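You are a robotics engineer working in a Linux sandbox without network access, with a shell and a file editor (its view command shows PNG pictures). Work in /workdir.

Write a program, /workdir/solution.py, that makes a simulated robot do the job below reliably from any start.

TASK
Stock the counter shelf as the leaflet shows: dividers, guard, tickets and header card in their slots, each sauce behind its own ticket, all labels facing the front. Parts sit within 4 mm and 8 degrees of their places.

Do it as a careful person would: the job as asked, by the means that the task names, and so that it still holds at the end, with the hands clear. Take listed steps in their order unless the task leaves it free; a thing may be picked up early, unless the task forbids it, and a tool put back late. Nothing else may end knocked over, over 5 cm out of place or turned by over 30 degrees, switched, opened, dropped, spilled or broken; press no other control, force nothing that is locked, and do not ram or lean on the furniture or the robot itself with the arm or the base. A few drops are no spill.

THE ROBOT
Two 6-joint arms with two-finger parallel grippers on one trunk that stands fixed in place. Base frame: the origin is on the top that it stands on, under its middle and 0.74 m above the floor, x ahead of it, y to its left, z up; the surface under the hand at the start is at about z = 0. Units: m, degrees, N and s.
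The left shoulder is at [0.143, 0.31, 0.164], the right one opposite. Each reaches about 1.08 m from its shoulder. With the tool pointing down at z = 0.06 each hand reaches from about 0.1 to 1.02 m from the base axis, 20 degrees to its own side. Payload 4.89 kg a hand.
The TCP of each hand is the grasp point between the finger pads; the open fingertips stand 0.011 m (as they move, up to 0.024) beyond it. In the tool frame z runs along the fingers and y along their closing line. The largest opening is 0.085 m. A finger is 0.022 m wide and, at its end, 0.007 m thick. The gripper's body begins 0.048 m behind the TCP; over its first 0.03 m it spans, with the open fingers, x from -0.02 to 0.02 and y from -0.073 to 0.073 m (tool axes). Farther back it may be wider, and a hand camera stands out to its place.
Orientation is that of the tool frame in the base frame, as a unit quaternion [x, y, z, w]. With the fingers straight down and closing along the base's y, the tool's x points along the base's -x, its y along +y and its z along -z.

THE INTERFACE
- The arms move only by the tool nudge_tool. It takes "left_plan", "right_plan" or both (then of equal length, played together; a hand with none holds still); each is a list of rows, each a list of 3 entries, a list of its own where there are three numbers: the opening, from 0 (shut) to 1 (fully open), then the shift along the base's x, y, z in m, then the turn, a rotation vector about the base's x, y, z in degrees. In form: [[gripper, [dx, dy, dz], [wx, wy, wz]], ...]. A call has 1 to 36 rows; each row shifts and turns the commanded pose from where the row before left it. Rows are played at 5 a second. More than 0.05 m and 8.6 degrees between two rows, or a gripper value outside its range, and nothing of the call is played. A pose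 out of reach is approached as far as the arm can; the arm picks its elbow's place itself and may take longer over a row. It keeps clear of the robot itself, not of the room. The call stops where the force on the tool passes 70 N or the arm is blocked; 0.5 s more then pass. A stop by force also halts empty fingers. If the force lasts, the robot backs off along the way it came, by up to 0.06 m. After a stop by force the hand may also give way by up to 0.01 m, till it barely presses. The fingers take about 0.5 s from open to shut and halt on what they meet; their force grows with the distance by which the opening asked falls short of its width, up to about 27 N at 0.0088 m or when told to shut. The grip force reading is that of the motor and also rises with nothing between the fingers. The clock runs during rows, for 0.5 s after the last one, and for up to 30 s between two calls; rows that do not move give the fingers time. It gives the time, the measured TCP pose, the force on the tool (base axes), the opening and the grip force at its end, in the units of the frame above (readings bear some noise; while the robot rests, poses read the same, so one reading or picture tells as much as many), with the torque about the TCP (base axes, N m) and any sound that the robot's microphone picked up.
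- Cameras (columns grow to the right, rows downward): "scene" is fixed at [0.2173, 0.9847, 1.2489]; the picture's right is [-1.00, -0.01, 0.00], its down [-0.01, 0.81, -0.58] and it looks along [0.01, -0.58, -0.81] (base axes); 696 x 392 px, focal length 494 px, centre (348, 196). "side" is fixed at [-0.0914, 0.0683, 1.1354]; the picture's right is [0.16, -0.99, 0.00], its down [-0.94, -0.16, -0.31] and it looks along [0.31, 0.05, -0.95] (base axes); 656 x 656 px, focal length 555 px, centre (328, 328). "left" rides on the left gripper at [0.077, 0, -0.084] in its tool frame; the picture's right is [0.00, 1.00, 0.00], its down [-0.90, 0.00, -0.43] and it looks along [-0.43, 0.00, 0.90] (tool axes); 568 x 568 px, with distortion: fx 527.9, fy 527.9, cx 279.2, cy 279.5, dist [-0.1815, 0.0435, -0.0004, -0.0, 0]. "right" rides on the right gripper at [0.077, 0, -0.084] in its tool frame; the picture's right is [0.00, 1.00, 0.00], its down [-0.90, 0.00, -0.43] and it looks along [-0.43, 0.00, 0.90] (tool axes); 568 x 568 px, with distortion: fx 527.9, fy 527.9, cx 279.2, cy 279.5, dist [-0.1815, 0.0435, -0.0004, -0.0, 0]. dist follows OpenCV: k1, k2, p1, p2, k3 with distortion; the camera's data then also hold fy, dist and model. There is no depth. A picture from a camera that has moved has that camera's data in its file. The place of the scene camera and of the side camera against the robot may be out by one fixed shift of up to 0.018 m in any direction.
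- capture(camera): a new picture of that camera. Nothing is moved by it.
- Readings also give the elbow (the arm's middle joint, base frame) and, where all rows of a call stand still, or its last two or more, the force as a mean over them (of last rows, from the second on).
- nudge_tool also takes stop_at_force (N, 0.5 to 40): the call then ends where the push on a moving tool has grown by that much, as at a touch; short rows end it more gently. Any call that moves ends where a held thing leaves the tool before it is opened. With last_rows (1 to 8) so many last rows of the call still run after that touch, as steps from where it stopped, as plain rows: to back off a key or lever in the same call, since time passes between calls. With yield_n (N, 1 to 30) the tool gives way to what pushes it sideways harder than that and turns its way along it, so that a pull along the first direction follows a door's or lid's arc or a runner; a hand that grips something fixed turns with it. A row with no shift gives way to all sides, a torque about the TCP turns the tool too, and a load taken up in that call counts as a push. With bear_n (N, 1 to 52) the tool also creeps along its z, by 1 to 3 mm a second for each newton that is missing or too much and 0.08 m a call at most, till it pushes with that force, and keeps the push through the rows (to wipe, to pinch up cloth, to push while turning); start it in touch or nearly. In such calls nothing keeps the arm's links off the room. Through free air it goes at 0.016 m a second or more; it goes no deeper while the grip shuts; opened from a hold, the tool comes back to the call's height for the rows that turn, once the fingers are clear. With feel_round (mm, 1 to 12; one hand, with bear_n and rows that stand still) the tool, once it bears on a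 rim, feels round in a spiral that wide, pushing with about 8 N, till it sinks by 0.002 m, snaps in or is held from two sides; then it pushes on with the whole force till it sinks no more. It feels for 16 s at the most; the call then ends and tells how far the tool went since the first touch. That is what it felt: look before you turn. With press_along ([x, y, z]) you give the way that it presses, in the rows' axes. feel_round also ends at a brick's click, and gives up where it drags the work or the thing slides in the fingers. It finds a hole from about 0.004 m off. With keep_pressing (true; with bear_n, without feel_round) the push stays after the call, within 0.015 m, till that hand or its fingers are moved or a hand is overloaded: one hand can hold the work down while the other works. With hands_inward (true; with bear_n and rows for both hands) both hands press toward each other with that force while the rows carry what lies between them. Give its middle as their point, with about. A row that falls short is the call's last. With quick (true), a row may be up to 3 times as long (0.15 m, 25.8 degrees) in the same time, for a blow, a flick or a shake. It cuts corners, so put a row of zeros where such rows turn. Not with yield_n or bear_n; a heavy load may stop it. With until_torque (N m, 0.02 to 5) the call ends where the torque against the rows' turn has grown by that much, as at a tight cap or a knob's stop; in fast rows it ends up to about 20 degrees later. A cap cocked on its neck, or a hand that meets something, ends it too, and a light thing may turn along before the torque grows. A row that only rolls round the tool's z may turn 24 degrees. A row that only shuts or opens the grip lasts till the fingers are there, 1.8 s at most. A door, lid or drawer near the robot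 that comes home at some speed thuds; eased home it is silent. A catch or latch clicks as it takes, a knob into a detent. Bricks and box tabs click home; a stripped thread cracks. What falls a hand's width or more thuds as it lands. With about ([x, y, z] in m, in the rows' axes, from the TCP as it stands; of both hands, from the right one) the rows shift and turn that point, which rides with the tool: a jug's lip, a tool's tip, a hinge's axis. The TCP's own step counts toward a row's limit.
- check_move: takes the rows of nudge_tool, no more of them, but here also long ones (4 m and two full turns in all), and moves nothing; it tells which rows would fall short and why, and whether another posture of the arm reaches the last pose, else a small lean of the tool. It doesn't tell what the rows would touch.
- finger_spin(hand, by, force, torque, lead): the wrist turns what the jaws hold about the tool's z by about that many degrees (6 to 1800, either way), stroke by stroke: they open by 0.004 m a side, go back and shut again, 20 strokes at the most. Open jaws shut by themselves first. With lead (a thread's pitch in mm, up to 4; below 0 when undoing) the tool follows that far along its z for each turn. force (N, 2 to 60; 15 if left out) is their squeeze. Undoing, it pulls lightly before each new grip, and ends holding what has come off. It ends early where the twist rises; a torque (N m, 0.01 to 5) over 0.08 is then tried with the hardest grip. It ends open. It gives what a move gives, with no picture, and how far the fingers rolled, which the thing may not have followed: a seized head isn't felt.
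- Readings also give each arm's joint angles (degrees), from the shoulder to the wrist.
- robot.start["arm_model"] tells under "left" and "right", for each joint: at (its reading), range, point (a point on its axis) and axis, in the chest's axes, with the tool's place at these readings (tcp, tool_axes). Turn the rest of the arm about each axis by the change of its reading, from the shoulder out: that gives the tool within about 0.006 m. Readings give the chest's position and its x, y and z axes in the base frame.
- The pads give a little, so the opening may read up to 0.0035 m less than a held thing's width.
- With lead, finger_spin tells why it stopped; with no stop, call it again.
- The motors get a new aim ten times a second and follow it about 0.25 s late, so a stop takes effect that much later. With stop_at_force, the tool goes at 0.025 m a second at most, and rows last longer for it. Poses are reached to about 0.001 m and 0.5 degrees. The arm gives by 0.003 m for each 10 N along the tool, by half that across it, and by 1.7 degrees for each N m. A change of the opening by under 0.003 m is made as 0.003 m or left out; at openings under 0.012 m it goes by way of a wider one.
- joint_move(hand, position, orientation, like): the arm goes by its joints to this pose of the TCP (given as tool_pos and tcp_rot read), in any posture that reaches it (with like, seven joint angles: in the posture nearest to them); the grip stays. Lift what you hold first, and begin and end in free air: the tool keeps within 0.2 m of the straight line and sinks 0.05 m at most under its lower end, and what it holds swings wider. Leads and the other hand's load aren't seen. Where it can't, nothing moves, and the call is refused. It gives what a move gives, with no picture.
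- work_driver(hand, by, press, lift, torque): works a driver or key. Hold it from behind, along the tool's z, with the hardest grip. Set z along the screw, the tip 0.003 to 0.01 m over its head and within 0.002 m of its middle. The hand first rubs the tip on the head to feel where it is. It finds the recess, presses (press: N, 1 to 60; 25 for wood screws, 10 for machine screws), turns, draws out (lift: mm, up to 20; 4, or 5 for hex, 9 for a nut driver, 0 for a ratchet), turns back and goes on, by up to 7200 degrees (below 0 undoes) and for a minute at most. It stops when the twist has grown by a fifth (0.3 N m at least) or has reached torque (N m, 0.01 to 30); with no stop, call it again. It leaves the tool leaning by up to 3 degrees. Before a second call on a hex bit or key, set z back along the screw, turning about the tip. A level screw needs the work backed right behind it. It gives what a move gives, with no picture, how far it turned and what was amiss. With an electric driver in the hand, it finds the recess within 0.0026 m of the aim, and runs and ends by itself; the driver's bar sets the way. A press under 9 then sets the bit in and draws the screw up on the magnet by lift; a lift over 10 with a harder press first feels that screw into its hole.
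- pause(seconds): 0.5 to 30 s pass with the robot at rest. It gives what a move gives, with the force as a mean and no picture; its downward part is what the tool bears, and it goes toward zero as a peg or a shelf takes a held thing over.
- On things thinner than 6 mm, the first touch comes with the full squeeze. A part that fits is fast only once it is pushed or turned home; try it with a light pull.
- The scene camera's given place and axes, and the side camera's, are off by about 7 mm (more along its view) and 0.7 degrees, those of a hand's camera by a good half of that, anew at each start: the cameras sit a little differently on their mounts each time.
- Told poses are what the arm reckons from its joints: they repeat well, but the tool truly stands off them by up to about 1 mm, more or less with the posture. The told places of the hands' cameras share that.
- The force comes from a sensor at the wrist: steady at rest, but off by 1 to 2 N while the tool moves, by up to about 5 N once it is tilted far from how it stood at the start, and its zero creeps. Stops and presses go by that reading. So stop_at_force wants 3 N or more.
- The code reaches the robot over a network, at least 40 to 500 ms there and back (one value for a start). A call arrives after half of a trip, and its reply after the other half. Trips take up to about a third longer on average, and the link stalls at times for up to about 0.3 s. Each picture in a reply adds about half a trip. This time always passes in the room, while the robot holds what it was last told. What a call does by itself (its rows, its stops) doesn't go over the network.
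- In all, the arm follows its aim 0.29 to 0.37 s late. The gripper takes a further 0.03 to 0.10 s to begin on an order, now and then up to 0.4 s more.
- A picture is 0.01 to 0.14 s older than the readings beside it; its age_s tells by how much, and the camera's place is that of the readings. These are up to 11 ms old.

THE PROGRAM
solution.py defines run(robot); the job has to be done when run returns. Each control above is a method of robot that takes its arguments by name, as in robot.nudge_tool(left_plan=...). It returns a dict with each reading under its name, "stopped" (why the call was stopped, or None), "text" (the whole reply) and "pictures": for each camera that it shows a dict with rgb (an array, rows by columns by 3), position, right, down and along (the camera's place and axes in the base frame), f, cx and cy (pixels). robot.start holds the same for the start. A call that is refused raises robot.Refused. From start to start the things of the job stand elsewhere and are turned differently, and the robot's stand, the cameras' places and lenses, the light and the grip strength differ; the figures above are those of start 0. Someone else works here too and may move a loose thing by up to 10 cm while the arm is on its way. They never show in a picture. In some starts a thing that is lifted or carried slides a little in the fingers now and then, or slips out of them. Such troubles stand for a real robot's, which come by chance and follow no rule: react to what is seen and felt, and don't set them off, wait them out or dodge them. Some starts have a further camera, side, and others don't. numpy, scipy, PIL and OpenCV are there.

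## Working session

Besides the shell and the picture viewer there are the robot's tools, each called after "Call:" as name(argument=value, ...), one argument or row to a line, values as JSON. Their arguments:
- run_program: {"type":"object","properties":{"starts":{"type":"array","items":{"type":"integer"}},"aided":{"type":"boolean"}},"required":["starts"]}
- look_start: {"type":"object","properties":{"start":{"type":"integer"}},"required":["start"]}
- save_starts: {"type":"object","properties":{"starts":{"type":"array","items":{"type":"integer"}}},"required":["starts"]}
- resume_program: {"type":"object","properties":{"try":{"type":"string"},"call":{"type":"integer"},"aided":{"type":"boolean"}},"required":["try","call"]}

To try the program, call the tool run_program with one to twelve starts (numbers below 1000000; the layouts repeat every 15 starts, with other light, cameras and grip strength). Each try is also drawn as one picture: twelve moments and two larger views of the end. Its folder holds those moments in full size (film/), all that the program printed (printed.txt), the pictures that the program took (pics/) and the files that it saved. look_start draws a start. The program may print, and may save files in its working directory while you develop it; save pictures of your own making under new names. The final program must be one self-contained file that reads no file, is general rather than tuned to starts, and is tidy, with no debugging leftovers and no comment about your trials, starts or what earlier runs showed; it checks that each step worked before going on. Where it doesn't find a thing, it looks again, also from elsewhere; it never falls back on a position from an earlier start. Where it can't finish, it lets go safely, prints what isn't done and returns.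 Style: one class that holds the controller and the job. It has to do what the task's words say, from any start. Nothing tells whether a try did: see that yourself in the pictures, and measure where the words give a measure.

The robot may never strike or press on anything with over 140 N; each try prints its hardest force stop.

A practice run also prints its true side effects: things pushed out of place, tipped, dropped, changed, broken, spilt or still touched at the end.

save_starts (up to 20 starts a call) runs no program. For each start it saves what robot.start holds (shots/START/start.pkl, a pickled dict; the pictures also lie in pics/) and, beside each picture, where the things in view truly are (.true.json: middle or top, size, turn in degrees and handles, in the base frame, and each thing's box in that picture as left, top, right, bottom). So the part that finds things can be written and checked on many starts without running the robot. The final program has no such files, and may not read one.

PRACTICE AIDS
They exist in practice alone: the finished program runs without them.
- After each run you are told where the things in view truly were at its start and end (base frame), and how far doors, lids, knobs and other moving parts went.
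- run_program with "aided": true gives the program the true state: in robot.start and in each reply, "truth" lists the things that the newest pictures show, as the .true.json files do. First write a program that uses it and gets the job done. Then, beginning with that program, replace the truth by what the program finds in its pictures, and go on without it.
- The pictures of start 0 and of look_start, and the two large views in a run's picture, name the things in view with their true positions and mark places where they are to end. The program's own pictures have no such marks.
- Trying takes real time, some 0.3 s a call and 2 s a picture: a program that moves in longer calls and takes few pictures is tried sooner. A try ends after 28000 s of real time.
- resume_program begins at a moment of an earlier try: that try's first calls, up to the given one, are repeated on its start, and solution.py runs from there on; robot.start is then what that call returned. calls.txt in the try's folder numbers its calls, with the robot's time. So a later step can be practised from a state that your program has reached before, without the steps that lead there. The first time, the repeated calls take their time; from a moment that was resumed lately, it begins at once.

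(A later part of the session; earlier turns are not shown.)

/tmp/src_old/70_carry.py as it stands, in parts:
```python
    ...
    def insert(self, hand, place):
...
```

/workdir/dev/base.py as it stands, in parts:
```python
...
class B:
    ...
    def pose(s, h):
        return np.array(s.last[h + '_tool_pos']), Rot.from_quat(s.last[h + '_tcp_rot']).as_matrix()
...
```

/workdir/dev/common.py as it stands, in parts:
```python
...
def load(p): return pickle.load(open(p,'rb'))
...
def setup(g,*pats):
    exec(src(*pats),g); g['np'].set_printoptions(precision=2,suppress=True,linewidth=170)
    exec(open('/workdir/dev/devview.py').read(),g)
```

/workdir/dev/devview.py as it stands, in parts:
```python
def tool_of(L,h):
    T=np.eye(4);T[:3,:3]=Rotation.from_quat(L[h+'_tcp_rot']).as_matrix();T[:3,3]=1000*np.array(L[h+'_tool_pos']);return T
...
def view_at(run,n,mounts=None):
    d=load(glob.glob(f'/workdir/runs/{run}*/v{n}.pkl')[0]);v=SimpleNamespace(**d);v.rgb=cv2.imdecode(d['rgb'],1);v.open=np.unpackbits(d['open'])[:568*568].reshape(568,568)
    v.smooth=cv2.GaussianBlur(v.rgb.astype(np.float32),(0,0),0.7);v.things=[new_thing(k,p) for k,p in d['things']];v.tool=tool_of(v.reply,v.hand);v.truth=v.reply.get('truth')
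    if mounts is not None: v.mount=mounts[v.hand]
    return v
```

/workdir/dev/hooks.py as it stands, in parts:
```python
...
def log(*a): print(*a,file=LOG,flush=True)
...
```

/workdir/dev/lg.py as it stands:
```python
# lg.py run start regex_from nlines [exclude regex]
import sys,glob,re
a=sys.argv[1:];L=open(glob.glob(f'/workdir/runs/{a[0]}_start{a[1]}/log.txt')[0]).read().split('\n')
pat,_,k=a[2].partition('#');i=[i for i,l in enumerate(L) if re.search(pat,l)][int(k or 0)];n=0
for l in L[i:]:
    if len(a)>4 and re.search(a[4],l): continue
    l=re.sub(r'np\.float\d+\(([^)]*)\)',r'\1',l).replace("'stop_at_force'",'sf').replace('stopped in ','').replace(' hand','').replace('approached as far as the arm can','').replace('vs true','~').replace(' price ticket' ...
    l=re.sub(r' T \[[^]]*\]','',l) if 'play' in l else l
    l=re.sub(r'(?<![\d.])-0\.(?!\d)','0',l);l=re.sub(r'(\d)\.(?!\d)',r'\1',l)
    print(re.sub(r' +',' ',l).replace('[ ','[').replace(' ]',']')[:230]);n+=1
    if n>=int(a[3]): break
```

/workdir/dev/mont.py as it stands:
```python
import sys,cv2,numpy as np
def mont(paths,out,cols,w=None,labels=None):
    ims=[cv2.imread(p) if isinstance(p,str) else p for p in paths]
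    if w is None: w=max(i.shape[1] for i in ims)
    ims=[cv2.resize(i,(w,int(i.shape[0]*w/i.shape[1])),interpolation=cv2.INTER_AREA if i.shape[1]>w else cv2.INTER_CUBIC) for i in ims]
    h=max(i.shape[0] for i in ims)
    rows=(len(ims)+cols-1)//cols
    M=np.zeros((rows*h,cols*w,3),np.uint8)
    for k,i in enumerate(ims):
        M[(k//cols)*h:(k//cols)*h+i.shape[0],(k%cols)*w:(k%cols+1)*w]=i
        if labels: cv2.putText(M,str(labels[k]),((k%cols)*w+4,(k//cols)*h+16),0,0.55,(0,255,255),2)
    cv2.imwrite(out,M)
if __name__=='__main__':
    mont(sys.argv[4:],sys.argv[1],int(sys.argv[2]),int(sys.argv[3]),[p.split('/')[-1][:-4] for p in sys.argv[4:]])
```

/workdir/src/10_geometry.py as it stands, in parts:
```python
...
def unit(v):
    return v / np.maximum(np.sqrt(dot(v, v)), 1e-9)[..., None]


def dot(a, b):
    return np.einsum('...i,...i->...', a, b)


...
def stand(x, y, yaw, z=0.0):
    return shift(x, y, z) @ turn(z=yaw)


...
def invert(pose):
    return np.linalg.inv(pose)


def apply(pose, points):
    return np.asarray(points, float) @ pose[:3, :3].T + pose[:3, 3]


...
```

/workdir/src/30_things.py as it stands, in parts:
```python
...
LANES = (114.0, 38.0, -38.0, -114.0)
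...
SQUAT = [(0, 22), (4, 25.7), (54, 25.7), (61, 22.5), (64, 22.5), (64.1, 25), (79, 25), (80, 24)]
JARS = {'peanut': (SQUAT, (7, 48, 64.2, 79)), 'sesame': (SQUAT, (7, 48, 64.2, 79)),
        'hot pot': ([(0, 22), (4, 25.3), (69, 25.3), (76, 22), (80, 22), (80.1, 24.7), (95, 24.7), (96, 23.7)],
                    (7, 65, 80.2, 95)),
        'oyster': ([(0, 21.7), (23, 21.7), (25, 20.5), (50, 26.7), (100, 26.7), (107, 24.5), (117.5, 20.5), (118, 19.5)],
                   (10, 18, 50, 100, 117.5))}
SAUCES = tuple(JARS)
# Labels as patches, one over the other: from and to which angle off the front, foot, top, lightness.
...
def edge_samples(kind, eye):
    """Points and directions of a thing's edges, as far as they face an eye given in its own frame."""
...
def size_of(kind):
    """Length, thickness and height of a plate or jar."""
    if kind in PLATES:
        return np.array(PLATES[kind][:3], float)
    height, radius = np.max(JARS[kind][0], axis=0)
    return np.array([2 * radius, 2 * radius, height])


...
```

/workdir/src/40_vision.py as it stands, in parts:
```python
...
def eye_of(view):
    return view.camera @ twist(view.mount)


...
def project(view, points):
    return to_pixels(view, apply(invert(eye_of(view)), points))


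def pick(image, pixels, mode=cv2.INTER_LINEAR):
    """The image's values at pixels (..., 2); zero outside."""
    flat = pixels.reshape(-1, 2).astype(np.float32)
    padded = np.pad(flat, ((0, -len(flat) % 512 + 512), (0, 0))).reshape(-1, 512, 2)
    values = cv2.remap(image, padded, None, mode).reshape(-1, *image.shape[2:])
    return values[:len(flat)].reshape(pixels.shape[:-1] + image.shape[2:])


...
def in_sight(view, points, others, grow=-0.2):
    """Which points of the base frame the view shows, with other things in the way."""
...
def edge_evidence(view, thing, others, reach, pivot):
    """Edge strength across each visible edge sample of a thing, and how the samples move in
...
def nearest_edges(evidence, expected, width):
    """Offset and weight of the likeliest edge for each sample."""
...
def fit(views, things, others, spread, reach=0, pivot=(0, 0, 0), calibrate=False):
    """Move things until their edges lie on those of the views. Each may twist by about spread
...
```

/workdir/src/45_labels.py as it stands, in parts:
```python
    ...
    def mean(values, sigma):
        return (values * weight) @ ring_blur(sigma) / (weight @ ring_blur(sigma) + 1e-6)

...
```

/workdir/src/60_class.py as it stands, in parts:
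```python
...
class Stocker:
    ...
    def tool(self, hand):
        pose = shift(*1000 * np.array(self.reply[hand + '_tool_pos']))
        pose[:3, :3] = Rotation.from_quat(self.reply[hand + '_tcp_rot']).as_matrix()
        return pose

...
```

```bash
cd /workdir; for s in 3 0; do grep -B7 '< seat_ticket = True' runs/019_start$s/log.txt | sed 's/ T \[[^]]*\]//; s/  */ /g; s/stop_at_force/sf/; s/stopped in//' | grep -v "sf': 4" | cut -c1-150; done | head -60; grep -h 'seat_jar =\|check_place' runs/019_start3/log.txt runs/019_start0/log.txt| sed 's/  */ /g' | cut -c1-150 | grep -v 'divider\|header'
```

```text
 play r n6 t547 [234.8 184.4 78.3] err [-0.1 -0.4 0.8] [-0.03 0.1 -0.12] F [-0.1 0.1 0.4] op 1.6 {'sf': 3} 
 play r n9 t550 [239.3 184.4 78.3] err [-1.1 -0.5 0.5] [-0.03 0.58 0.04] F [-1.2 0.3 0.5] op 1.6 {'sf': 3}  row 11 (right hand): touch 
 play r n1 t551 [237.5 183.9 78.8] err [ 0.4 -0. -0. ] [ 0.08 -0.08 -0. ] F [-0.8 0.3 0.6] op 1.6 
 play r n16 t555 [237.5 183.9 55.1] err [-0.3 -0. 6.3] [ 0.08 -0.08 -0. ] F [-0.3 0.5 1.2] op 1.6 {'sf': 3}  row 14 (right hand): touch 
< push_home = True height 0.3
< seat_ticket = True [-0.1 -0.1 0.3 -0.8 0. -0.2]
--
 play r n6 t612 [234.7 105.7 78.4] err [0.6 0.1 1. ] [ 0.23 0.15 -0.1 ] F [-0.2 0.4 -0.1] op 1.6 {'sf': 3} 
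 play r n9 t614 [239.2 105.7 78.4] err [-1.7 0.6 0.8] [ 0.23 0.15 -0.1 ] F [-1.9 0.1 0.3] op 1.6 {'sf': 3}  row 8 (right hand): touch 
 play r n1 t615 [236.8 106.3 79.2] err [-0.3 -0.4 -0. ] [0. 0. 0.] F [-0.4 0.7 0.2] op 1.6 
 play r n16 t619 [236.8 106.3 55.3] err [-0. -0.1 6. ] [0. 0. 0.] F [-0.3 0.3 0.9] op 1.6 {'sf': 3}  row 14 (right hand): touch 
< push_home = True height -0.0
< seat_ticket = True [-0.1 0.2 -0. -0.3 0.4 -0.4]
--
 play r n7 t673 [235.5 29.2 77.9] err [-0. 0. 0.6] [ 0.05 -0.04 -0.02] F [-0.2 0.3 0.7] op 1.6 {'sf': 3} 
 play r n9 t675 [240. 29.2 77.9] err [-2.8 -0.2 0.4] [-0.19 0.2 0.14] F [-1.3 -0.1 0.3] op 1.6 {'sf': 3}  row 9 (right hand): touch 
 play r n1 t676 [236.5 29. 78.3] err [ 0.7 -0. -0. ] [0. 0. 0.] F [-1.3 -0.2 0.1] op 1.6 
 play r n16 t680 [236.5 29. 55.4] err [0.2 0.5 6.1] [-0.08 -0.08 0. ] F [-0.2 0.5 0.7] op 1.6 {'sf': 3}  row 15 (right hand): touch 
< push_home = True height 0.1
< seat_ticket = True [-0.8 0.5 0.1 0. 0.1 0.1]
--
 play r n6 t739 [234.6 -47. 78.3] err [0.6 0.4 0.2] [-0.25 0.23 -0.27] F [0. 0.9 0.1] op 1.6 {'sf': 3} 
 play r n9 t742 [239.1 -47. 78.3] err [-1.6 0.2 0.1] [-0.34 0.48 -0.43] F [-1.2 0.7 0.4] op 1.6 {'sf': 3}  row 10 (right hand): touch 
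 play r n1 t743 [236.8 -46.8 78.4] err [ 0.7 -0. -0. ] [0. 0. 0.] F [-1.4 0.3 0.1] op 1.6 
 play r n16 t746 [236.8 -46.8 54.9] err [0.2 0.3 5.9] [ 0. -0. 0.16] F [-0.2 0.3 0.9] op 1.6 {'sf': 3}  row 14 (right hand): touch 
< push_home = True height -0.1
< seat_ticket = True [-0. 0.7 -0.1 -0.5 -0.1 0. ]
 play r n6 t748 [184.4 235.3 80.4] err [ 0.6 -0.3 0.1] [ 0.08 -0.15 -0.04] F [0.4 0.6 0.8] op 1.6 {'sf': 3} 
 play r n9 t750 [188.9 235.3 80.4] err [-0.7 -0.1 0.3] [0. 0.27 0.09] F [-1. 0.3 0.2] op 1.6 {'sf': 3}  row 11 (right hand): touch 
 play r n1 t752 [187.5 235.2 80.7] err [ 0.2 -0. -0. ] [0. 0. 0.] F [-0.6 0.8 0.2] op 1.6 
 play r n17 t755 [187.5 235.2 56.6] err [-0.8 0.6 7.1] [-0. -0.16 0.01] F [-0.9 0.5 0.6] op 1.6 {'sf': 3}  row 15 (right hand): touch 
< push_home = True height 1.1
< seat_ticket = True [-0.5 1. 1.1 -0. 0.2 -0.1]
--
 play r n6 t812 [183.8 162.3 79.5] err [ 1. -0.2 0.2] [-0.05 -0.15 -0.35] F [0. 0.5 0.7] op 1.6 {'sf': 3} 
 play r n9 t815 [188.3 162.2 79.5] err [-0.4 -0. -0. ] [ 0.03 0.27 -0.22] F [-1.7 0.7 1.1] op 1.6 {'sf': 3}  row 10 (right hand): touch 
 play r n1 t816 [187.2 162.2 79.5] err [ 0.3 -0. -0. ] [0. 0. 0.] F [-1.2 0.8 0.8] op 1.6 
 play r n16 t820 [187.2 162.2 56.1] err [-0.7 -0. 6.7] [-0. -0.16 0.01] F [-0.6 1. 1.1] op 1.6 {'sf': 3}  row 14 (right hand): touch 
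< push_home = True height 0.7
< seat_ticket = True [-0.4 0.3 0.7 -0.2 -0.1 -0.2]
--
 play r n6 t886 [183.3 81.3 78. ] err [ 1. -0.8 0.3] [0.05 0.01 0.09] F [0.2 0.5 1. ] op 1.6 {'sf': 3} 
 play r n9 t889 [187.8 81.3 78. ] err [-0.2 -0.5 0.3] [0.05 0.49 0.09] F [-1.3 0.3 1.2] op 1.6 {'sf': 3}  row 11 (right hand): touch 
 play r n1 t890 [186.9 80.8 78.3] err [ 0.5 -0. -0. ] [-0. -0.16 -0. ] F [-1.2 0.4 1. ] op 1.6 
 play r n16 t894 [186.9 80.8 54.6] err [-0. -0.1 6.3] [-0. -0.32 -0. ] F [-0.3 1.1 1.7] op 1.6 {'sf': 3}  row 14 (right hand): touch 
< push_home = True height 0.3
< seat_ticket = True [-0.6 1.2 0.3 -0.2 0.4 0.1]
--
 play r n7 t946 [184. 6.8 77.9] err [ 0.5 -0.4 0.5] [-0.17 -0.11 0.07] F [-0.2 1.1 0.6] op 1.6 {'sf': 3} 
 play r n9 t949 [188.5 6.8 77.9] err [-0.8 -0.5 0.4] [-0.09 0.29 0.07] F [-1.7 0.7 0.2] op 1.6 {'sf': 3}  row 11 (right hand): touch 
 play r n1 t950 [187. 6.3 78.3] err [ 0.4 -0. -0.1] [0. 0. 0.] F [-1.4 0.5 0.3] op 1.6 
 play r n16 t953 [187. 6.3 55.2] err [-0.3 0.1 5.9] [ 0. -0.16 0. ] F [-0.2 1. 1.3] op 1.6 {'sf': 3}  row 14 (right hand): touch 
< push_home = True height 0.0
< seat_ticket = True [ 0.1 1.2 0. -0.1 0.1 0.1]
< check_place guard = False done False [ 0. 0. 0. 0. -0. 0.] vs true [ 1. -2.3 -0.7] yaw -0.0 tilt 0/0.0
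< check_place guard = True done True [-2.5 -0.2 -0.6 1.3 -0. -0.1] vs true [ 0.4 0.2 -1.2] yaw -0.1 tilt 0/1.3
< check_place peanut ticket = True done True [ 0. -0. 0.4 0.2 -0. -0. ] vs true [ 0.9 -1.3 0.3] yaw -0.0 tilt 0/0.2 peanut butter price ticket
< check_place sesame ticket = True done True [ 0.4 -0. -0. 0.1 -0.1 -0. ] vs true [ 0.9 -0.7 -0.2] yaw 1.0 tilt 0/0.1 sesame paste price ticket
< check_place hot pot ticket = True done True [-0.6 0. 0.4 0.1 -0.2 -0. ] vs true [-0.1 -1.7 0.2] yaw -0.0 tilt 0/0.2 hot pot dip price ticket
< check_place oyster ticket = True done True [-0.5 0. -0.2 0. -0.1 -0. ] vs true [ 0.9 -0.8 -0.4] yaw -0.0 tilt 0/0.1 oyster sauce price ticket
< seat_jar = True [ 0.4 0.2 1.1 -0.1 -0.2 -0.1]
< check_place oyster = True done True [ 0.2 -0.3 -0. 0. -0. 0.9] vs true [-125.6 -476.6 45.8] yaw 44.9 tilt 0/0.0
< seat_jar = True [-0.4 0. 1.3 -0.1 -0.3 -0.1]
< check_place oyster = True done True [-0.9 -1.1 -0. 0. -0. 2.2] vs true [ 2.6 -0.4 -0.2] yaw 2.2 tilt 0/0.0
< seat_jar = True [-0.1 -0.2 1.5 0.2 -0. -0.4]
< check_place hot pot = True done True [-0.8 -0.7 -0. 0. -0. 0.1] vs true [ 3. -1.5 -0.2] yaw -0.9 tilt 0/0.0
< seat_jar = True [ 0. -0.1 1.3 0.3 -0.3 0.2]
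< check_place hot pot = True done True [-1.3 2.4 0. 0. -0. 1.8] vs true [ 2.1 -1.1 -0.2] yaw -0.2 tilt 0/0.0
< seat_jar = True [ 0.8 0.5 1.3 0.1 -0.1 -0. ]
< check_place sesame = True done True [-0.5 1. 0. 0. -0. 2.5] vs true [ 2.7 -0.8 -0.2] yaw 1.5 tilt 0/0.0
< seat_jar = True [ 0.1 -0.2 1.9 0. -0.2 -0.1]
< check_place sesame = True done True [ 0.3 0.8 0. 0. -0. -1.5] vs true [ 2.5 -1.6 -0.2] yaw -3.5 tilt 0/0.0
< seat_jar = True [0.1 0.4 1.5 0.2 0. 0.4]
< check_place peanut = True done True [-1.2 0.2 -0. 0. -0. 3.6] vs true [ 1.9 -0.2 -0.2] yaw 0.6 tilt 0/0.0
< seat_jar = True [ 0.1 0.4 0.3 0.1 -0.1 -0.1]
< check_place peanut = True done True [-0.7 2.2 0. 0. -0. 2. ] vs true [ 0.9 -0.6 -0.1] yaw 1.0 tilt 0/0.0
< check_place guard = False done False [ 0. 0. 0. 0. -0. -0.] vs true [-0.8 0.7 -0.6] yaw -0.2 tilt 0/0.0
< check_place guard = True done True [ 1. 0.3 0.2 -1.2 -0.3 0.1] vs true [-0.2 -0.2 -0.4] yaw -0.1 tilt 0/1.3
< check_place peanut ticket = True done True [ 0.5 0. 0. -0.3 -0.1 0. ] vs true [-0.3 0.4 -0.1] yaw -0.2 tilt 0/0.4 peanut butter price ticket
< check_place sesame ticket = True done True [-0.4 -0. -0.2 -0.3 -0.1 -0. ] vs true [-0.6 1.3 -0.2] yaw 0.8 tilt 0/0.3 sesame paste price ticket
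< check_place hot pot ticket = True done True [ 0.6 0. 0.6 0.3 0. -0. ] vs true [-1.1 1.3 0.6] yaw -0.2 tilt 0/0.3 hot pot dip price ticket
< check_place oyster ticket = True done True [-0.6 0. 0.4 -0.1 0. 0. ] vs true [-2.2 1.4 0.4] yaw -0.2 tilt 0/0.1 oyster sauce price ticket
< seat_jar = True [ 0.4 -0.1 1.5 0.1 -0.2 0. ]
< check_place oyster = True done True [ 0.2 -1.7 -0. 0. 0. -0.2] vs true [ 0.8 1.1 -0.1] yaw -0.4 tilt 0/0.0
< seat_jar = True [ 0.8 -0.1 1.3 -0.1 -0.2 0. ]
< check_place oyster = True done True [ 0.7 -3.1 -0. 0. 0. 3.7] vs true [-58.6 0.9 -0.1] yaw 3.5 tilt 0/0.0
< seat_jar = True [ 1. -0.3 1.5 0.1 -0.2 0.1]
< check_place hot pot = True done True [-0.1 -0.2 -0. 0. 0. 0.1] vs true [ 1.5 0.5 -0.1] yaw -5.1 tilt 0/0.0
```

```bash
cd /workdir; python3 dev/lg.py 019 3 '> review_tray' 200 'play|face|^pic|refit.*shelf|> seat|push_home|finger' | grep -v 'refit .v[0-9]*,v' | sed 's/tilt 0\/0.0//' | cut -c1-140 | head -90;  python3 dev/lg.py 019 0 '> deliver oyster (l|r)' 200 'play|face|^pic|refit.*shelf|> seat|push_home|finger' | grep -v 'refit .v[0-9]*,v' | cut -c1-150 | head -30; grep 'calibrate right =' runs/019_start0/log.txt
```

```text
> review_tray t 761.9 call 360
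< read_label peanut [v65,v66,v67,v68] = 27.90 [339.6 401.7 4 -113.1] ~ [-0.4 0.7 0] yaw 0.9 
< read_label peanut [v65,v66,v67,v68] = 33.67 [401.2 493.4 4 -158.3] ~ [-0.8 0.4 0] yaw 0.7 
< read_label sesame [v65,v66,v67,v68] = 11.46 [324.4 478.5 4 -28.6] ~ [-0.6 1.5 0] yaw 0.4 
< read_label sesame [v65,v66,v67,v68] = 10.06 [417.1 416.6 4 -98.2] ~ [0.1 0.6 0] yaw 0.8 
< read_label hot pot [v65,v66,v67,v68] = 2.88 [354.7 324.6 4 -5.1] ~ [-1.3 0.6 0] yaw -1.1 
< read_label hot pot [v65,v66,v67,v68] = 6.13 [431.7 339.9 4 -64.3] ~ [-0.3 0.9 0] yaw -0.3 
< read_label oyster [v65,v66,v67,v68] = 3.63 [508.2 355.8 4 -37.7] ~ [14.2 -75.2 0] yaw 96.3 
< read_label oyster [v65,v66,v67,v68] = 20.80 [492.8 432.3 4 -133.4] ~ [-1.2 1.3 0] yaw 0.6 
< read_label peanut [v65,v66,v67,v68,v69,v70,v71,v72] = 53.61 [339.6 401.7 4 -114.5] ~ [-0.4 0.7 0] yaw -0.5 
< read_label peanut [v65,v66,v67,v68,v69,v70,v71,v72] = 105.53 [401.2 493.4 4 -158.3] ~ [-0.8 0.4 0] yaw 0.7 
< read_label sesame [v65,v66,v67,v68,v69,v70,v71,v72] = 26.19 [324.4 478.5 4 -27.1] ~ [-0.6 1.5 0] yaw 1.9 
< read_label sesame [v65,v66,v67,v68,v69,v70,v71,v72] = 11.33 [417.1 416.6 4 -98.5] ~ [0.1 0.6 0] yaw 0.5 
< read_label hot pot [v65,v66,v67,v68,v69,v70,v71,v72] = 24.57 [354.7 324.6 4 -4.3] ~ [-1.3 0.6 0] yaw -0.3 
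< read_label hot pot [v65,v66,v67,v68,v69,v70,v71,v72] = 29.02 [431.7 339.9 4 -64.1] ~ [-0.3 0.9 0] yaw -0.1 
< read_label oyster [v65,v66,v67,v68,v69,v70,v71,v72] = 31.91 [508.2 355.8 4 -39.1] ~ [14.2 -75.2 0] yaw 94.9 
< read_label oyster [v65,v66,v67,v68,v69,v70,v71,v72] = 78.46 [492.8 432.3 4 -133.5] ~ [-1.2 1.3 0] yaw 0.5 
< review_tray 
 tray [418.7 420.2 0 11.2] 
 peanut [339.6 401.7 4 -114.5] ~ [-0.4 0.7 0] yaw -0.5 
 peanut [401.2 493.4 4 -158.3] ~ [-0.8 0.4 0] yaw 0.7 
 sesame [324.4 478.5 4 -27.1] ~ [-0.6 1.5 0] yaw 1.9 
 sesame [417.1 416.6 4 -98.5] ~ [0.1 0.6 0] yaw 0.5 
 hot pot [354.7 324.6 4 -4.3] ~ [-1.3 0.6 0] yaw -0.3 
 hot pot [431.7 339.9 4 -64.1] ~ [-0.3 0.9 0] yaw -0.1 
 oyster [508.2 355.8 4 -39.1] ~ [14.2 -75.2 0] yaw 94.9 
 oyster [492.8 432.3 4 -133.5] ~ [-1.2 1.3 0] yaw 0.5 
> deliver oyster left tilt 0 at [0 0 108] t 824.6 call 387
< refit [v73] oyster = 0.54 [508.3 355.5 4 -39.1] ~ [14.3 -75.5 0] yaw 94.9 
< refit [v74] oyster = 0.74 [373.5 -46.1 112.7 -90] ~ [-121.2 -477.7 108.7] yaw 44.0 tilt 0/0.9
< refit [v75] oyster = 0.63 [371.9 -45.6 113.3 -90] ~ [-122.2 -477.3 109.3] yaw 44.0 tilt 0/0.6
< read_label oyster [v74,v75] = 32.05 [371.9 -45.6 113.3 -91.2] ~ [-122.2 -477.3 109.3] yaw 42.8 tilt 0/0.6
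< sight left [371.9 -45.6 113.3 -91.2] ~ [-122.2 -477.3 109.3] yaw 42.8 tilt 0/0.6 grasp [-1.4 0.6 108.2 -0.3 -0.4 -79.3]
< seat_jar = True [0.4 0.2 1.1 -0.1 -0.2 -0.1]
< refit [v76] oyster = 0.67 [368.4 -45.6 49.8 -90.1] ~ [-125.6 -476.6 45.8] yaw 43.9 
< read_label oyster [v76] = 23.48 [368.4 -45.6 49.8 -89.1] ~ [-125.6 -476.6 45.8] yaw 44.9 
< check_place oyster = True done True [0.2 -0.3 0 0 0 0.9] ~ [-125.6 -476.6 45.8] yaw 44.9 
> deliver oyster left tilt 0 at [0 0 108] t 890.3 call 415
< refit [v77] oyster = 0.69 [492 432.3 4.1 -133.5] ~ [-2 1.3 0.1] yaw 0.5 
< refit [v78] oyster = 0.80 [310.4 -47.5 111.7 -89.5] ~ [-0.1 -2.2 -0.3] yaw 0.5 tilt 0/1.5
< refit [v79] oyster = 0.58 [315.3 -46.6 112.7 -89.5] ~ [2.8 -1.9 0.7] yaw 0.5 tilt 0/0.5
< read_label oyster [v78,v79] = 36.20 [315.3 -46.6 112.7 -90] ~ [2.8 -1.9 0.7] yaw 0.0 tilt 0/0.5
< sight left [315.3 -46.6 112.7 -90] ~ [2.8 -1.9 0.7] yaw 0.0 tilt 0/0.5 grasp [-1.2 -4 108.1 -0.7 0.5 100.5]
< seat_jar = True [-0.4 0 1.3 -0.1 -0.3 -0.1]
< refit [v80] oyster = 0.67 [309.6 -44.4 49.8 -90.1] ~ [2.6 -0.4 -0.2] yaw -0.1 
< read_label oyster [v80] = 19.46 [309.6 -44.4 49.8 -87.8] ~ [2.6 -0.4 -0.2] yaw 2.2 
< check_place oyster = True done True [-0.9 -1.1 0 0 0 2.2] ~ [2.6 -0.4 -0.2] yaw 2.2 
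> deliver hot pot left tilt 10 at [-1 -2 98] t 952.6 call 443
< refit [v81] hot pot = 0.76 [354.7 325.3 4 -4.3] ~ [-1.3 1.3 0] yaw -0.3 
< refit [v82] hot pot = 0.74 [370.3 30 112.4 -89.9] ~ [1.8 -1 0.4] yaw -0.9 tilt 0/0.5
< refit [v83] hot pot = 0.80 [371.3 28.2 112.8 -89.9] ~ [2.5 -2.1 0.8] yaw -0.9 tilt 0/1.2
< read_label hot pot [v82,v83] = 21.57 [371.3 28.2 112.8 -90] ~ [2.5 -2.1 0.8] yaw -1.0 tilt 0/1.2
< sight left [371.3 28.2 112.8 -90] ~ [2.5 -2.1 0.8] yaw -1.0 tilt 0/1.2 grasp [-2 -2.7 97.8 5.1 -8.1 59.7]
< seat_jar = True [-0.1 -0.2 1.5 0.2 0 -0.4]
< refit [v84] hot pot = 0.81 [368 31.5 49.8 -90.4] ~ [3 -1.5 -0.2] yaw -1.4 
< read_label hot pot [v84] = 8.23 [368 31.5 49.8 -89.9] ~ [3 -1.5 -0.2] yaw -0.9 
< check_place hot pot = True done True [-0.8 -0.7 0 0 0 0.1] ~ [3 -1.5 -0.2] yaw -0.9 
> deliver hot pot left tilt 0 at [0 0 98] t 1015.5 call 472
< refit [v85] hot pot = 0.70 [431.6 340.2 4.1 -64.1] ~ [-0.4 1.2 0.1] yaw -0.1 
< refit [v86] hot pot = 0.80 [311 29.9 112.6 -89.7] ~ [1.2 -0.3 -0.4] yaw 0.3 tilt 0/0.3
< refit [v87] hot pot = 0.59 [310.2 27.6 113.1 -89.7] ~ [0.9 -1.9 0.1] yaw 0.3 tilt 0/1.0
< read_label hot pot [v86,v87] = 27.18 [310.2 27.6 113.1 -91.4] ~ [0.9 -1.9 0.1] yaw -1.4 tilt 0/1.0
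< sight left [310.2 27.6 113.1 -91.4] ~ [0.9 -1.9 0.1] yaw -1.4 tilt 0/1.0 grasp [-1.9 -0.7 99.4 0.8 1 -48.4]
< seat_jar = True [0 -0.1 1.3 0.3 -0.3 0.2]
< refit [v88] hot pot = 0.68 [313.1 31.9 49.8 -89.8] ~ [2.1 -1.1 -0.2] yaw -1.8 
< read_label hot pot [v88] = 6.78 [313.1 31.9 49.8 -88.2] ~ [2.1 -1.1 -0.2] yaw -0.2 
< check_place hot pot = True done True [-1.3 2.4 0 0 0 1.8] ~ [2.1 -1.1 -0.2] yaw -0.2 
> deliver sesame left tilt 0 at [0 0 82] t 1076.0 call 499
< refit [v89] sesame = 0.62 [325.3 478.6 4 -27.1] ~ [0.3 1.6 0] yaw 1.9 
< refit [v90] sesame = 0.86 [367.8 106.3 112 -90] ~ [0.3 -0.9 0] yaw 2.0 tilt 0/0.7
< refit [v91] sesame = 0.71 [370 104.9 112.8 -90] ~ [1.4 -1.9 0.8] yaw 2.0 tilt 0/0.9
< read_label sesame [v90,v91] = 16.68 [370 104.9 112.8 -93.6] ~ [1.4 -1.9 0.8] yaw -1.6 tilt 0/0.9
< sight left [370 104.9 112.8 -93.6] ~ [1.4 -1.9 0.8] yaw -1.6 tilt 0/0.9 grasp [-1.6 -0.3 82.3 -1 -0.4 -86.6]
< seat_jar = True [0.8 0.5 1.3 0.1 -0.1 0]
< refit [v92] sesame = 0.71 [369.7 107.2 49.8 -90] ~ [2.7 -0.8 -0.2] yaw -1.0 
< read_label sesame [v92] = 20.30 [369.7 107.2 49.8 -87.5] ~ [2.7 -0.8 -0.2] yaw 1.5 
< check_place sesame = True done True [-0.5 1 0 0 0 2.5] ~ [2.7 -0.8 -0.2] yaw 1.5 
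> deliver sesame left tilt 0 at [0 0 82] t 1139.2 call 527
< refit [v93] sesame = 0.74 [416.4 416.5 3.9 -98.5] ~ [-0.6 0.5 -0.1] yaw 0.5 
< refit [v94] sesame = 0.73 [312.7 105.8 112.9 -89.8] ~ [1.5 -1.4 -0.1] yaw 0.2 tilt 0/0.5
< refit [v95] sesame = 0.82 [312.9 104.3 114.1 -89.8] ~ [1.9 -2.5 1.1] yaw 0.2 tilt 0/0.2
< read_label sesame [v94,v95] = 19.07 [312.9 104.3 114.1 -91.8] ~ [1.9 -2.5 1.1] yaw -1.8 tilt 0/0.2
< sight left [312.9 104.3 114.1 -91.8] ~ [1.9 -2.5 1.1] yaw -1.8 tilt 0/0.2 grasp [-2.2 -2.6 81.5 0 0.2 61.8]
< seat_jar = True [0.1 -0.2 1.9 0 -0.2 -0.1]
< refit [v96] sesame = 0.67 [311.5 106.4 49.8 -90.1] ~ [2.5 -1.6 -0.2] yaw -2.1 
< read_label sesame [v96] = 8.79 [311.5 106.4 49.8 -91.5] ~ [2.5 -1.6 -0.2] yaw -3.5 
< check_place sesame = True done True [0.3 0.8 0 0 0 -1.5] ~ [2.5 -1.6 -0.2] yaw -3.5 
> deliver peanut left tilt 0 at [0 0 82] t 1203.3 call 556
< refit [v97] peanut = 0.68 [339.5 401.4 4 -114.5] ~ [-1.5 0.4 0] yaw -0.5 
< refit [v98] peanut = 0.70 [372.4 180.8 113.5 -90.5] ~ [2 -0.9 1.5] yaw -0.5 tilt 0/0.7
> deliver oyster left tilt 0 at [0 0 108] t 1044.9 call 516
< refit [v94] oyster = 0.71 [382.4 436 4 -172.8] ~ [0.4 -1 0] yaw 0.2 tilt 0/0.0
< refit [v95] oyster = 0.76 [319 7.9 112.7 -90.3] ~ [0.6 0.3 0.7] yaw -0.3 tilt 0/1.4
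< refit [v96] oyster = 0.65 [319.7 8.8 112.5 -90.3] ~ [0.8 1 0.5] yaw -0.3 tilt 0/1.8
< read_label oyster [v95,v96] = 17.33 [319.7 8.8 112.5 -90.8] ~ [0.8 1 0.5] yaw -0.8 tilt 0/1.8
< sight left [319.7 8.8 112.5 -90.8] ~ [0.8 1 0.5] yaw -0.8 tilt 0/1.8 grasp [1.4 -0.6 107.9 -1.2 -0.9 -89.3]
< seat_jar = True [0.4 -0.1 1.5 0.1 -0.2 0]
< refit [v97] oyster = 0.59 [314.8 6.1 49.9 -90.2] ~ [0.8 1.1 -0.1] yaw -0.2 tilt 0/0.0
< read_label oyster [v97] = 20.94 [314.8 6.1 49.9 -90.4] ~ [0.8 1.1 -0.1] yaw -0.4 tilt 0/0.0
< check_place oyster = True done True [0.2 -1.7 0 0 0 -0.2] ~ [0.8 1.1 -0.1] yaw -0.4 tilt 0/0.0
> deliver oyster left tilt 0 at [0 0 108] t 1111.8 call 545
< refit [v98] oyster = 0.74 [345.4 367.2 4 -78.6] ~ [31.4 362.2 -46] yaw 11.4 tilt 0/0.0
< refit [v99] oyster = 0.80 [256.1 7.8 111.8 -90.1] ~ [-56.8 2.6 61.8] yaw -0.1 tilt 0/1.1
< refit [v100] oyster = 0.59 [262.2 9.2 112.6 -90.1] ~ [-53.4 3.2 62.6] yaw -0.1 tilt 0/1.9
< read_label oyster [v99,v100] = 25.02 [262.2 9.2 112.6 -90.2] ~ [-53.4 3.2 62.6] yaw -0.2 tilt 0/1.9
< sight left [262.2 9.2 112.6 -90.2] ~ [-53.4 3.2 62.6] yaw -0.2 tilt 0/1.9 grasp [0.6 -0.6 107.6 -2.2 0.5 90.6]
< seat_jar = True [0.8 -0.1 1.3 -0.1 -0.2 0]
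< refit [v101] oyster = 0.54 [255.4 5.9 49.9 -90.2] ~ [-58.6 0.9 -0.1] yaw -0.2 tilt 0/0.0
< read_label oyster [v101] = 20.66 [255.4 5.9 49.9 -86.5] ~ [-58.6 0.9 -0.1] yaw 3.5 tilt 0/0.0
< check_place oyster = True done True [0.7 -3.1 0 0 0 3.7] ~ [-58.6 0.9 -0.1] yaw 3.5 tilt 0/0.0
> deliver hot pot left tilt 0 at [0 0 98] t 1174.4 call 573
< refit [v102] hot pot = 0.74 [276.3 403.8 4 -103.5] ~ [0.3 -1.2 0] yaw -0.5 tilt 0/0.0
< refit [v103] hot pot = 0.80 [315.9 82.4 112 -90.6] ~ [-0.3 -0.3 0] yaw -0.6 tilt 0/1.0
< refit [v104] hot pot = 0.70 [319 81.9 113.4 -90.6] ~ [1.5 -0.9 1.4] yaw -0.6 tilt 0/0.7
< read_label hot pot [v103,v104] = 23.92 [319 81.9 113.4 -94.6] ~ [1.5 -0.9 1.4] yaw -4.6 tilt 0/0.7
< sight left [319 81.9 113.4 -94.6] ~ [1.5 -0.9 1.4] yaw -4.6 tilt 0/0.7 grasp [0.1 -0.9 98.3 -0.4 0.6 113.9]
< seat_jar = True [1 -0.3 1.5 0.1 -0.2 0.1]
< refit [v105] hot pot = 0.57 [316.5 82.5 49.9 -90.1] ~ [1.5 0.5 -0.1] yaw -5.1 tilt 0/0.0
< read_label hot pot [v105] = 0.14 [316.5 82.5 49.9 -85.6] ~ [1.5 0.5 -0.1] yaw -0.6 tilt 0/0.0
< check_place hot pot = True done True [-0.1 -0.2 0 0 0 0.1] ~ [1.5 0.5 -0.1] yaw -5.1 tilt 0/0.0
< calibrate right = None [-2.13  0.25 -2.25 -0.07  0.42  0.15] shelf [287.8 120.5  -0.1  -0.2]
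```

```bash
cd /workdir; cat > dev/tk.py <<'E'
import sys,re;sys.path.insert(0,'/workdir/dev')
from common import *
setup(globals(),'[0-4]*.py')
D=[]
for d in sorted(glob.glob('/workdir/runs/01[89]_*')+glob.glob('/workdir/runs/0[2-9]*_*')):
    run=d.split('/')[-1];seen=set()
    for n in range(25,130):
        if not glob.glob(f'{d}/v{n}.pkl'): break
        p=load(f'{d}/v{n}.pkl');H=dict(p['things'])['shelf'] if p['things'] else None
        if H is None or p['load']: continue
        T=[i for i,(k,P) in enumerate(p['things']) if k=='ticket' and P[2,3]>25 and abs(apply(invert(H),P[:3,3])[0]+102)<12]
        if not T or T[0] in seen: continue
        v=view_at(run+'/../'+run,n);t=v.things[T[0]]
        if unit(apply(invert(t.pose),eye_of(v)[:3,3]))[1]>-.3: continue
        (c,m),=fit([v],[t],v.things,[4,1,4,0,4,0],40,(0,0,40))
        if m<.7: continue
        seen.add(T[0]);lane=int(np.argmin(np.abs(np.array(LANES)-apply(invert(H),t.pose[:3,3])[1])))
        z,x=np.mgrid[42:-2:-.5,-30:30:.5];P=apply(t.pose,np.stack([x,-.8+0*x,z],-1))
        D.append(dict(run=run,n=n,lane=lane,im=pick(v.smooth,project(v,P)),white=v.white))
pickle.dump(D,open('/workdir/dev/tk.pkl','wb'));print(len(D),[sum(d['lane']==k for d in D) for k in range(4)])
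N=10;rows=[np.hstack(([d['im'] for d in D if d['lane']==k]+[0*D[0]['im']]*N)[:N]) for k in range(4)]
cv2.imwrite('/tmp/m.png',np.vstack(rows)[...,::-1])
E
cat dev/common.py; time python3 dev/tk.py
```

```text
import sys,glob,pickle,time;sys.path.insert(0,'/workdir/dev')
from mont import mont
def src(*pats): return '\n\n'.join(open(f).read() for f in sorted(sum((glob.glob('/workdir/src/'+p) for p in pats),[])))
def load(p): return pickle.load(open(p,'rb'))
def survey_dir(s): return [d for r in('009','010','011') for d in glob.glob(f'/workdir/runs/{r}_start{s}')][0]
def setup(g,*pats):
    exec(src(*pats),g); g['np'].set_printoptions(precision=2,suppress=True,linewidth=170)
    exec(open('/workdir/dev/devview.py').read(),g)
21 [7, 5, 4, 5][ WARN:0@2.494] global loadsave.cpp:1063 imwrite_ Unsupported depth image for selected encoder is fallbacked to CV_8U.

real	0m2.831s
user	0m3.973s
sys	0m0.221s
```

View /tmp/m.png

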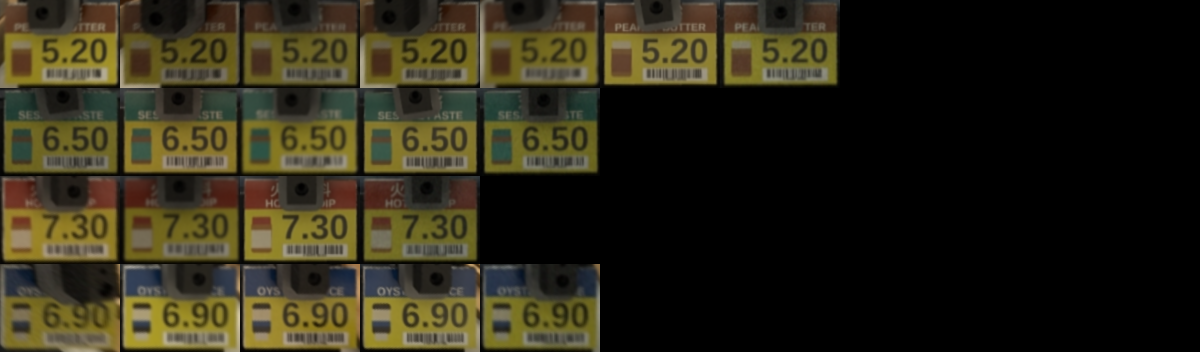

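```bash
cd /workdir; cat > /tmp/a.py <<'E'
import pickle,numpy as np
np.set_printoptions(precision=2,suppress=True,linewidth=170)
D=pickle.load(open('/workdir/dev/tk.pkl','rb'))
def patch(d,xs,zs):
    return np.log(np.median([d['im'][int((42-z)*2),int((x+30)*2)] for x in xs for z in zs],0)/d['white']+.04)
F=[]
for d in D:
    g=patch(d,(-26,-12,-11,26),range(3,23,2));f=np.r_[patch(d,(-26,-24,-22,-20,20,22,24,26),(32,34,36))-g,patch(d,(-21,-19,-17),(18,19,20))-g,patch(d,(-21,-19,-17),(8,9,10))-g];F.append(f)
F=np.array(F);L=np.array([d['lane'] for d in D]);M=np.array([np.median(F[L==k],0) for k in range(4)]);print(M);print(np.array([F[L==k].std(0) for k in range(4)]))
for f,l in zip(F,L): print(l,((f-M)**2).sum(1))
E
python3 /tmp/a.py
```

```text
[[-0.45 -0.77 -0.08 -0.05 -0.04  0.73 -0.42 -0.72 -0.04]
 [-0.94 -0.47  0.39 -0.83 -0.45  0.36 -0.84 -0.3   0.52]
 [-0.35 -0.92 -0.15 -0.27 -0.77 -0.06  0.04  0.06  0.9 ]
 [-1.1  -0.82  0.48 -0.06 -0.05  0.76 -0.94 -0.93  0.02]]
[[0.04 0.05 0.03 0.02 0.03 0.06 0.03 0.06 0.06]
 [0.06 0.03 0.07 0.04 0.05 0.04 0.07 0.02 0.04]
 [0.02 0.1  0.13 0.02 0.04 0.05 0.01 0.01 0.04]
 [0.09 0.12 0.2  0.02 0.03 0.09 0.06 0.06 0.03]]
3 [0.84 1.85 4.1  0.3 ]
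0 [0.02 2.26 3.33 0.97]
3 [1.35 2.01 5.58 0.05]
0 [0.   2.1  2.94 1.04]
0 [0.   2.16 2.98 1.08]
1 [2.1  0.   2.54 1.7 ]
0 [0.02 2.18 3.1  0.96]
1 [2.06 0.   2.33 1.73]
2 [2.95 2.35 0.02 4.84]
3 [0.86 1.67 4.51 0.02]
0 [0.05 2.36 3.37 1.11]
1 [2.46 0.05 2.78 1.89]
2 [3.44 2.88 0.06 5.49]
0 [0.03 2.19 2.77 1.27]
1 [1.74 0.03 2.23 1.55]
2 [2.87 2.64 0.02 4.96]
3 [0.85 1.71 4.77 0.05]
0 [0.02 2.28 2.96 1.15]
1 [2.24 0.02 2.56 1.7 ]
2 [2.88 2.23 0.03 4.68]
3 [1.22 1.79 5.15 0.02]
```

```bash
cd /workdir; sed -i 's/;v.truth=v.reply.get(.truth.)//' dev/devview.py; cat > /tmp/a.py <<'E'
import sys,re;sys.path.insert(0,'/workdir/dev')
from common import *
setup(globals(),'[0-4]*.py')
# radial/height residuals of each jar feature, from tray views with the jar refitted
R={}
for run,ns in (('019_start3',range(65,73)),('019_start0',range(86,94)),('019_start0',range(106,114))):
    V=[view_at(run,n) for n in ns];things=view_at(run,ns[-1]+1).things
    for t in things:
        if t.kind in JARS and t.pose[2,3]<10:
            for _ in range(2): fit(V,[t],things,[2,2,0,0,0,0])
            for v in V:
                eye=apply(invert(t.pose),eye_of(v)[:3,3]);P,W=edge_samples(t.kind,eye);sh=in_sight(v,apply(t.pose,P),[o for o in things if o is not t]);P,W=P[sh],W[sh]
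                e=edge_evidence(v,t,things,5,np.zeros(3))
                if not len(P): continue
                off,w=nearest_edges(e,np.zeros(len(P)),1.3);out=unit(P*[1,1,0]);J=np.c_[dot(e.by_thing[:,:3],out),e.by_thing[:,2]]
                for p,ww,j,o,wt in zip(P,W,J,off,w):
                    key=(t.kind,'ring',round(p[2],1)) if abs(ww[2])<.01 else (t.kind,'side',int(p[2]//12*12))
                    R.setdefault(key,[]).append(np.r_[j,o,wt])
for k in sorted(R):
    A=np.array(R[k]);J,o,w=A[:,:2],A[:,2],A[:,3];x=np.zeros(2)
    for _ in range(10):
        tr=w/(1+((o-J@x)/.7)**2)**2;x=np.linalg.solve(J.T@(J*tr[:,None])+np.eye(2)*(2 if k[1]=='ring' else [.1,1e4]),J.T@(tr*o))
    print(k,len(A),'w %.2f'%w.mean(),'dr,dz',x,'inl %.2f'%np.mean(w*(np.abs(o-J@x)<.8)))
E
python3 /tmp/a.py
```

```text
('hot pot', 'ring', np.float64(7.0)) 425 w 0.94 dr,dz [0.22 0.94] inl 0.64
('hot pot', 'ring', np.float64(65.0)) 627 w 0.99 dr,dz [0.03 0.41] inl 0.71
('hot pot', 'ring', np.float64(80.2)) 610 w 0.98 dr,dz [-0.4  -0.54] inl 0.63
('hot pot', 'ring', np.float64(95.0)) 1550 w 0.96 dr,dz [-0.29  0.31] inl 0.59
('hot pot', 'side', 0) 123 w 0.94 dr,dz [0.21 0.  ] inl 0.63
('hot pot', 'side', 12) 255 w 0.93 dr,dz [0.29 0.  ] inl 0.59
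('hot pot', 'side', 24) 260 w 0.92 dr,dz [ 0.22 -0.  ] inl 0.60
('hot pot', 'side', 36) 272 w 0.95 dr,dz [ 0.29 -0.  ] inl 0.63
('hot pot', 'side', 48) 275 w 0.96 dr,dz [0.32 0.  ] inl 0.65
('hot pot', 'side', 60) 257 w 0.80 dr,dz [0.18 0.  ] inl 0.50
('hot pot', 'side', 72) 188 w 0.72 dr,dz [-0.12 -0.  ] inl 0.29
('hot pot', 'side', 84) 181 w 1.00 dr,dz [ 0.03 -0.  ] inl 0.67
('oyster', 'ring', np.float64(10.0)) 431 w 0.99 dr,dz [0.08 1.48] inl 0.73
('oyster', 'ring', np.float64(18.0)) 445 w 0.97 dr,dz [-0.31  1.64] inl 0.78
('oyster', 'ring', np.float64(50.0)) 475 w 0.99 dr,dz [ 0.05 -0.06] inl 0.60
('oyster', 'ring', np.float64(100.0)) 559 w 1.00 dr,dz [0.24 0.33] inl 0.73
('oyster', 'ring', np.float64(117.5)) 1417 w 0.88 dr,dz [-0.01 -0.35] inl 0.52
('oyster', 'side', 0) 212 w 0.90 dr,dz [-0.04  0.  ] inl 0.57
('oyster', 'side', 12) 163 w 0.84 dr,dz [-0.06  0.  ] inl 0.50
('oyster', 'side', 24) 153 w 0.98 dr,dz [-0.28  0.  ] inl 0.55
('oyster', 'side', 36) 212 w 0.98 dr,dz [ 0.07 -0.  ] inl 0.57
('oyster', 'side', 48) 230 w 0.94 dr,dz [0.21 0.  ] inl 0.58
('oyster', 'side', 60) 239 w 0.91 dr,dz [0.42 0.  ] inl 0.55
('oyster', 'side', 72) 240 w 0.91 dr,dz [ 0.41 -0.  ] inl 0.56
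('oyster', 'side', 84) 241 w 0.96 dr,dz [0.19 0.  ] inl 0.51
('oyster', 'side', 96) 167 w 0.99 dr,dz [0.29 0.  ] inl 0.41
('oyster', 'side', 108) 156 w 0.99 dr,dz [0.06 0.  ] inl 0.51
('peanut', 'ring', np.float64(7.0)) 625 w 0.96 dr,dz [0.03 0.81] inl 0.70
('peanut', 'ring', np.float64(48.0)) 782 w 0.92 dr,dz [0.47 1.84] inl 0.52
('peanut', 'ring', np.float64(64.2)) 856 w 1.00 dr,dz [-0.15 -0.2 ] inl 0.91
('peanut', 'ring', np.float64(79.0)) 2304 w 0.94 dr,dz [-0.3   0.63] inl 0.79
('peanut', 'side', 0) 152 w 0.94 dr,dz [ 0.46 -0.  ] inl 0.54
('peanut', 'side', 12) 327 w 0.93 dr,dz [-0.08  0.  ] inl 0.42
('peanut', 'side', 24) 352 w 0.93 dr,dz [-0.11 -0.  ] inl 0.50
('peanut', 'side', 36) 367 w 0.95 dr,dz [ 0.11 -0.  ] inl 0.60
('peanut', 'side', 48) 356 w 0.54 dr,dz [ 0.33 -0.  ] inl 0.37
('peanut', 'side', 60) 188 w 0.99 dr,dz [0.31 0.  ] inl 0.92
('peanut', 'side', 72) 188 w 0.95 dr,dz [ 0.26 -0.  ] inl 0.73
('sesame', 'ring', np.float64(7.0)) 572 w 0.91 dr,dz [-0.08  0.45] inl 0.64
('sesame', 'ring', np.float64(48.0)) 719 w 0.95 dr,dz [0.37 1.25] inl 0.50
('sesame', 'ring', np.float64(64.2)) 783 w 0.99 dr,dz [-0.24 -0.31] inl 0.75
('sesame', 'ring', np.float64(79.0)) 2267 w 0.98 dr,dz [-0.23  0.45] inl 0.61
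('sesame', 'side', 0) 168 w 0.90 dr,dz [ 0.25 -0.  ] inl 0.64
('sesame', 'side', 12) 341 w 0.92 dr,dz [0.24 0.  ] inl 0.65
('sesame', 'side', 24) 356 w 0.95 dr,dz [0.16 0.  ] inl 0.62
('sesame', 'side', 36) 362 w 0.96 dr,dz [0.13 0.  ] inl 0.68
('sesame', 'side', 48) 340 w 0.62 dr,dz [ 0.13 -0.  ] inl 0.41
('sesame', 'side', 60) 190 w 1.00 dr,dz [0.11 0.  ] inl 0.78
('sesame', 'side', 72) 191 w 1.00 dr,dz [ 0.14 -0.  ] inl 0.78
```

```bash
cd /workdir; python3 - <<'E'
p='src/30_things.py';s=open(p).read()
a=s.index("SQUAT = ");b=s.index("SAUCES = ")
s=s[:a]+"""SQUAT = ([(0, 22), (4, 25.9), (54, 25.9), (61, 22.7), (63.8, 22.7), (63.9, 25.1), (79, 25.1), (80, 24.3)], (7.7, 49.5, 64, 79.5))
JARS = {'peanut': SQUAT, 'sesame': SQUAT,
        'hot pot': ([(0, 22), (4, 25.6), (69, 25.6), (76, 22), (79.6, 22), (79.7, 24.6), (95, 24.6), (96, 23.8)],
                    (7.9, 65.4, 79.8, 95.3)),
        'oyster': ([(0, 21.6), (23, 21.6), (25, 20.3), (50, 27), (100, 27), (107, 24.7), (117.3, 20.5), (118, 19.5)],
                   (11.5, 19.6, 50, 100.3, 117.3))}
"""+s[b:]
open(p,'w').write(s)
E
cat > dev/jar.py <<'E'
# offline comparison of ways to measure a held jar
import sys,re,copy;sys.path.insert(0,'/workdir/dev')
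from common import *
setup(globals(),'[0-4]*.py')
def tie(v):
    H=[t for t in v.things if t.kind=='shelf'][0];known=H.pose;fit([v],[H],v.things,[2,2,2,.1,.1,.4],12,(0,0,60));e=known@invert(H.pose);H.pose=known;v.camera,v.tool=e@v.camera,e@v.tool;return known
def truth(v,t):
    c=apply(t.pose,[0,0,size_of(t.kind)[2]/2]);L=[x for x in v.truth if t.kind in x['name'] and 'small' in x['name']]
    x=min(L,key=lambda x:np.linalg.norm(1000*np.array(x['centre'])-c)) if L else None
    return 1000*np.array(x['centre']) if x and np.linalg.norm(1000*np.array(x['centre'])-c)<20 else None
R={}
for d in sys.argv[1:]:
  for d in sorted(glob.glob(f'/workdir/runs/{d}*')):
    run=d.split('/')[-1];run=run+'/../'+run
    for a,b in re.findall(r'read_label [a-z ]+ \[v(\d+),v(\d+)\] = .*\n< sight',open(d+'/log.txt').read()):
        own,side=view_at(run,a),view_at(run,b);H=tie(own);tie(side);kind,grasp=own.load;told=tool_of(own.reply,own.hand)
        t=min((t for t in own.things if t.kind==kind),key=lambda t:np.linalg.norm((t.pose-told@invert(grasp))[:3,3]));P0=own.tool@invert(grasp);pv=(0,0,grasp[2,3])
        T=truth(side,t)
        if T is None: continue
        S=stand(round((H[0,3]-8.6)/10)*10+8.6,round(H[1,3]/10)*10,0);T=apply(H@invert(S),T);T[2]-=size_of(kind)[2]/2
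        def go(name,*steps):
            t.pose=P0
            for V,sp,r in steps: fit(V,[t],own.things,sp,r,pv)
            R.setdefault(name,[]).append(t.pose[:3,3]-T)
        go('none');go('own',([own],[2,2,4,1.5,1.5,0],40));go('own tight',([own],[2,2,4,.05,.05,0],40))
        go('seq',([own],[2,2,4,1.5,1.5,0],40),([side],[1,1,1,1.5,1.5,0],12))
        go('joint',([own],[2,2,4,1.5,1.5,0],40),([own,side],[1,1,1,1.5,1.5,0],12))
        go('joint tight',([own],[2,2,4,.2,.2,0],40),([own,side],[1,1,1,.1,.1,0],12))
for k,A in R.items(): A=np.array(A);print(f'{k:12}',len(A),'mean',A.mean(0),'sd',A.std(0),'max',np.abs(A).max(0))
E
python3 dev/jar.py 019
```

```text
none         9 mean [ 0.63 -0.26  0.17] sd [0.82 0.59 0.56] max [1.79 1.25 1.21]
own          9 mean [-0.31  0.19  0.5 ] sd [1.27 0.58 0.46] max [3.37 0.97 1.12]
own tight    9 mean [0.32 0.03 0.51] sd [0.56 0.41 0.46] max [0.99 0.74 1.16]
seq          9 mean [ 1.14 -0.44  0.72] sd [0.91 0.67 0.33] max [1.86 1.44 1.51]
joint        9 mean [ 0.24 -0.13  0.76] sd [0.83 0.43 0.47] max [1.76 0.82 1.93]
joint tight  9 mean [0.2  0.04 0.81] sd [0.6  0.47 0.45] max [0.99 0.85 1.97]
```

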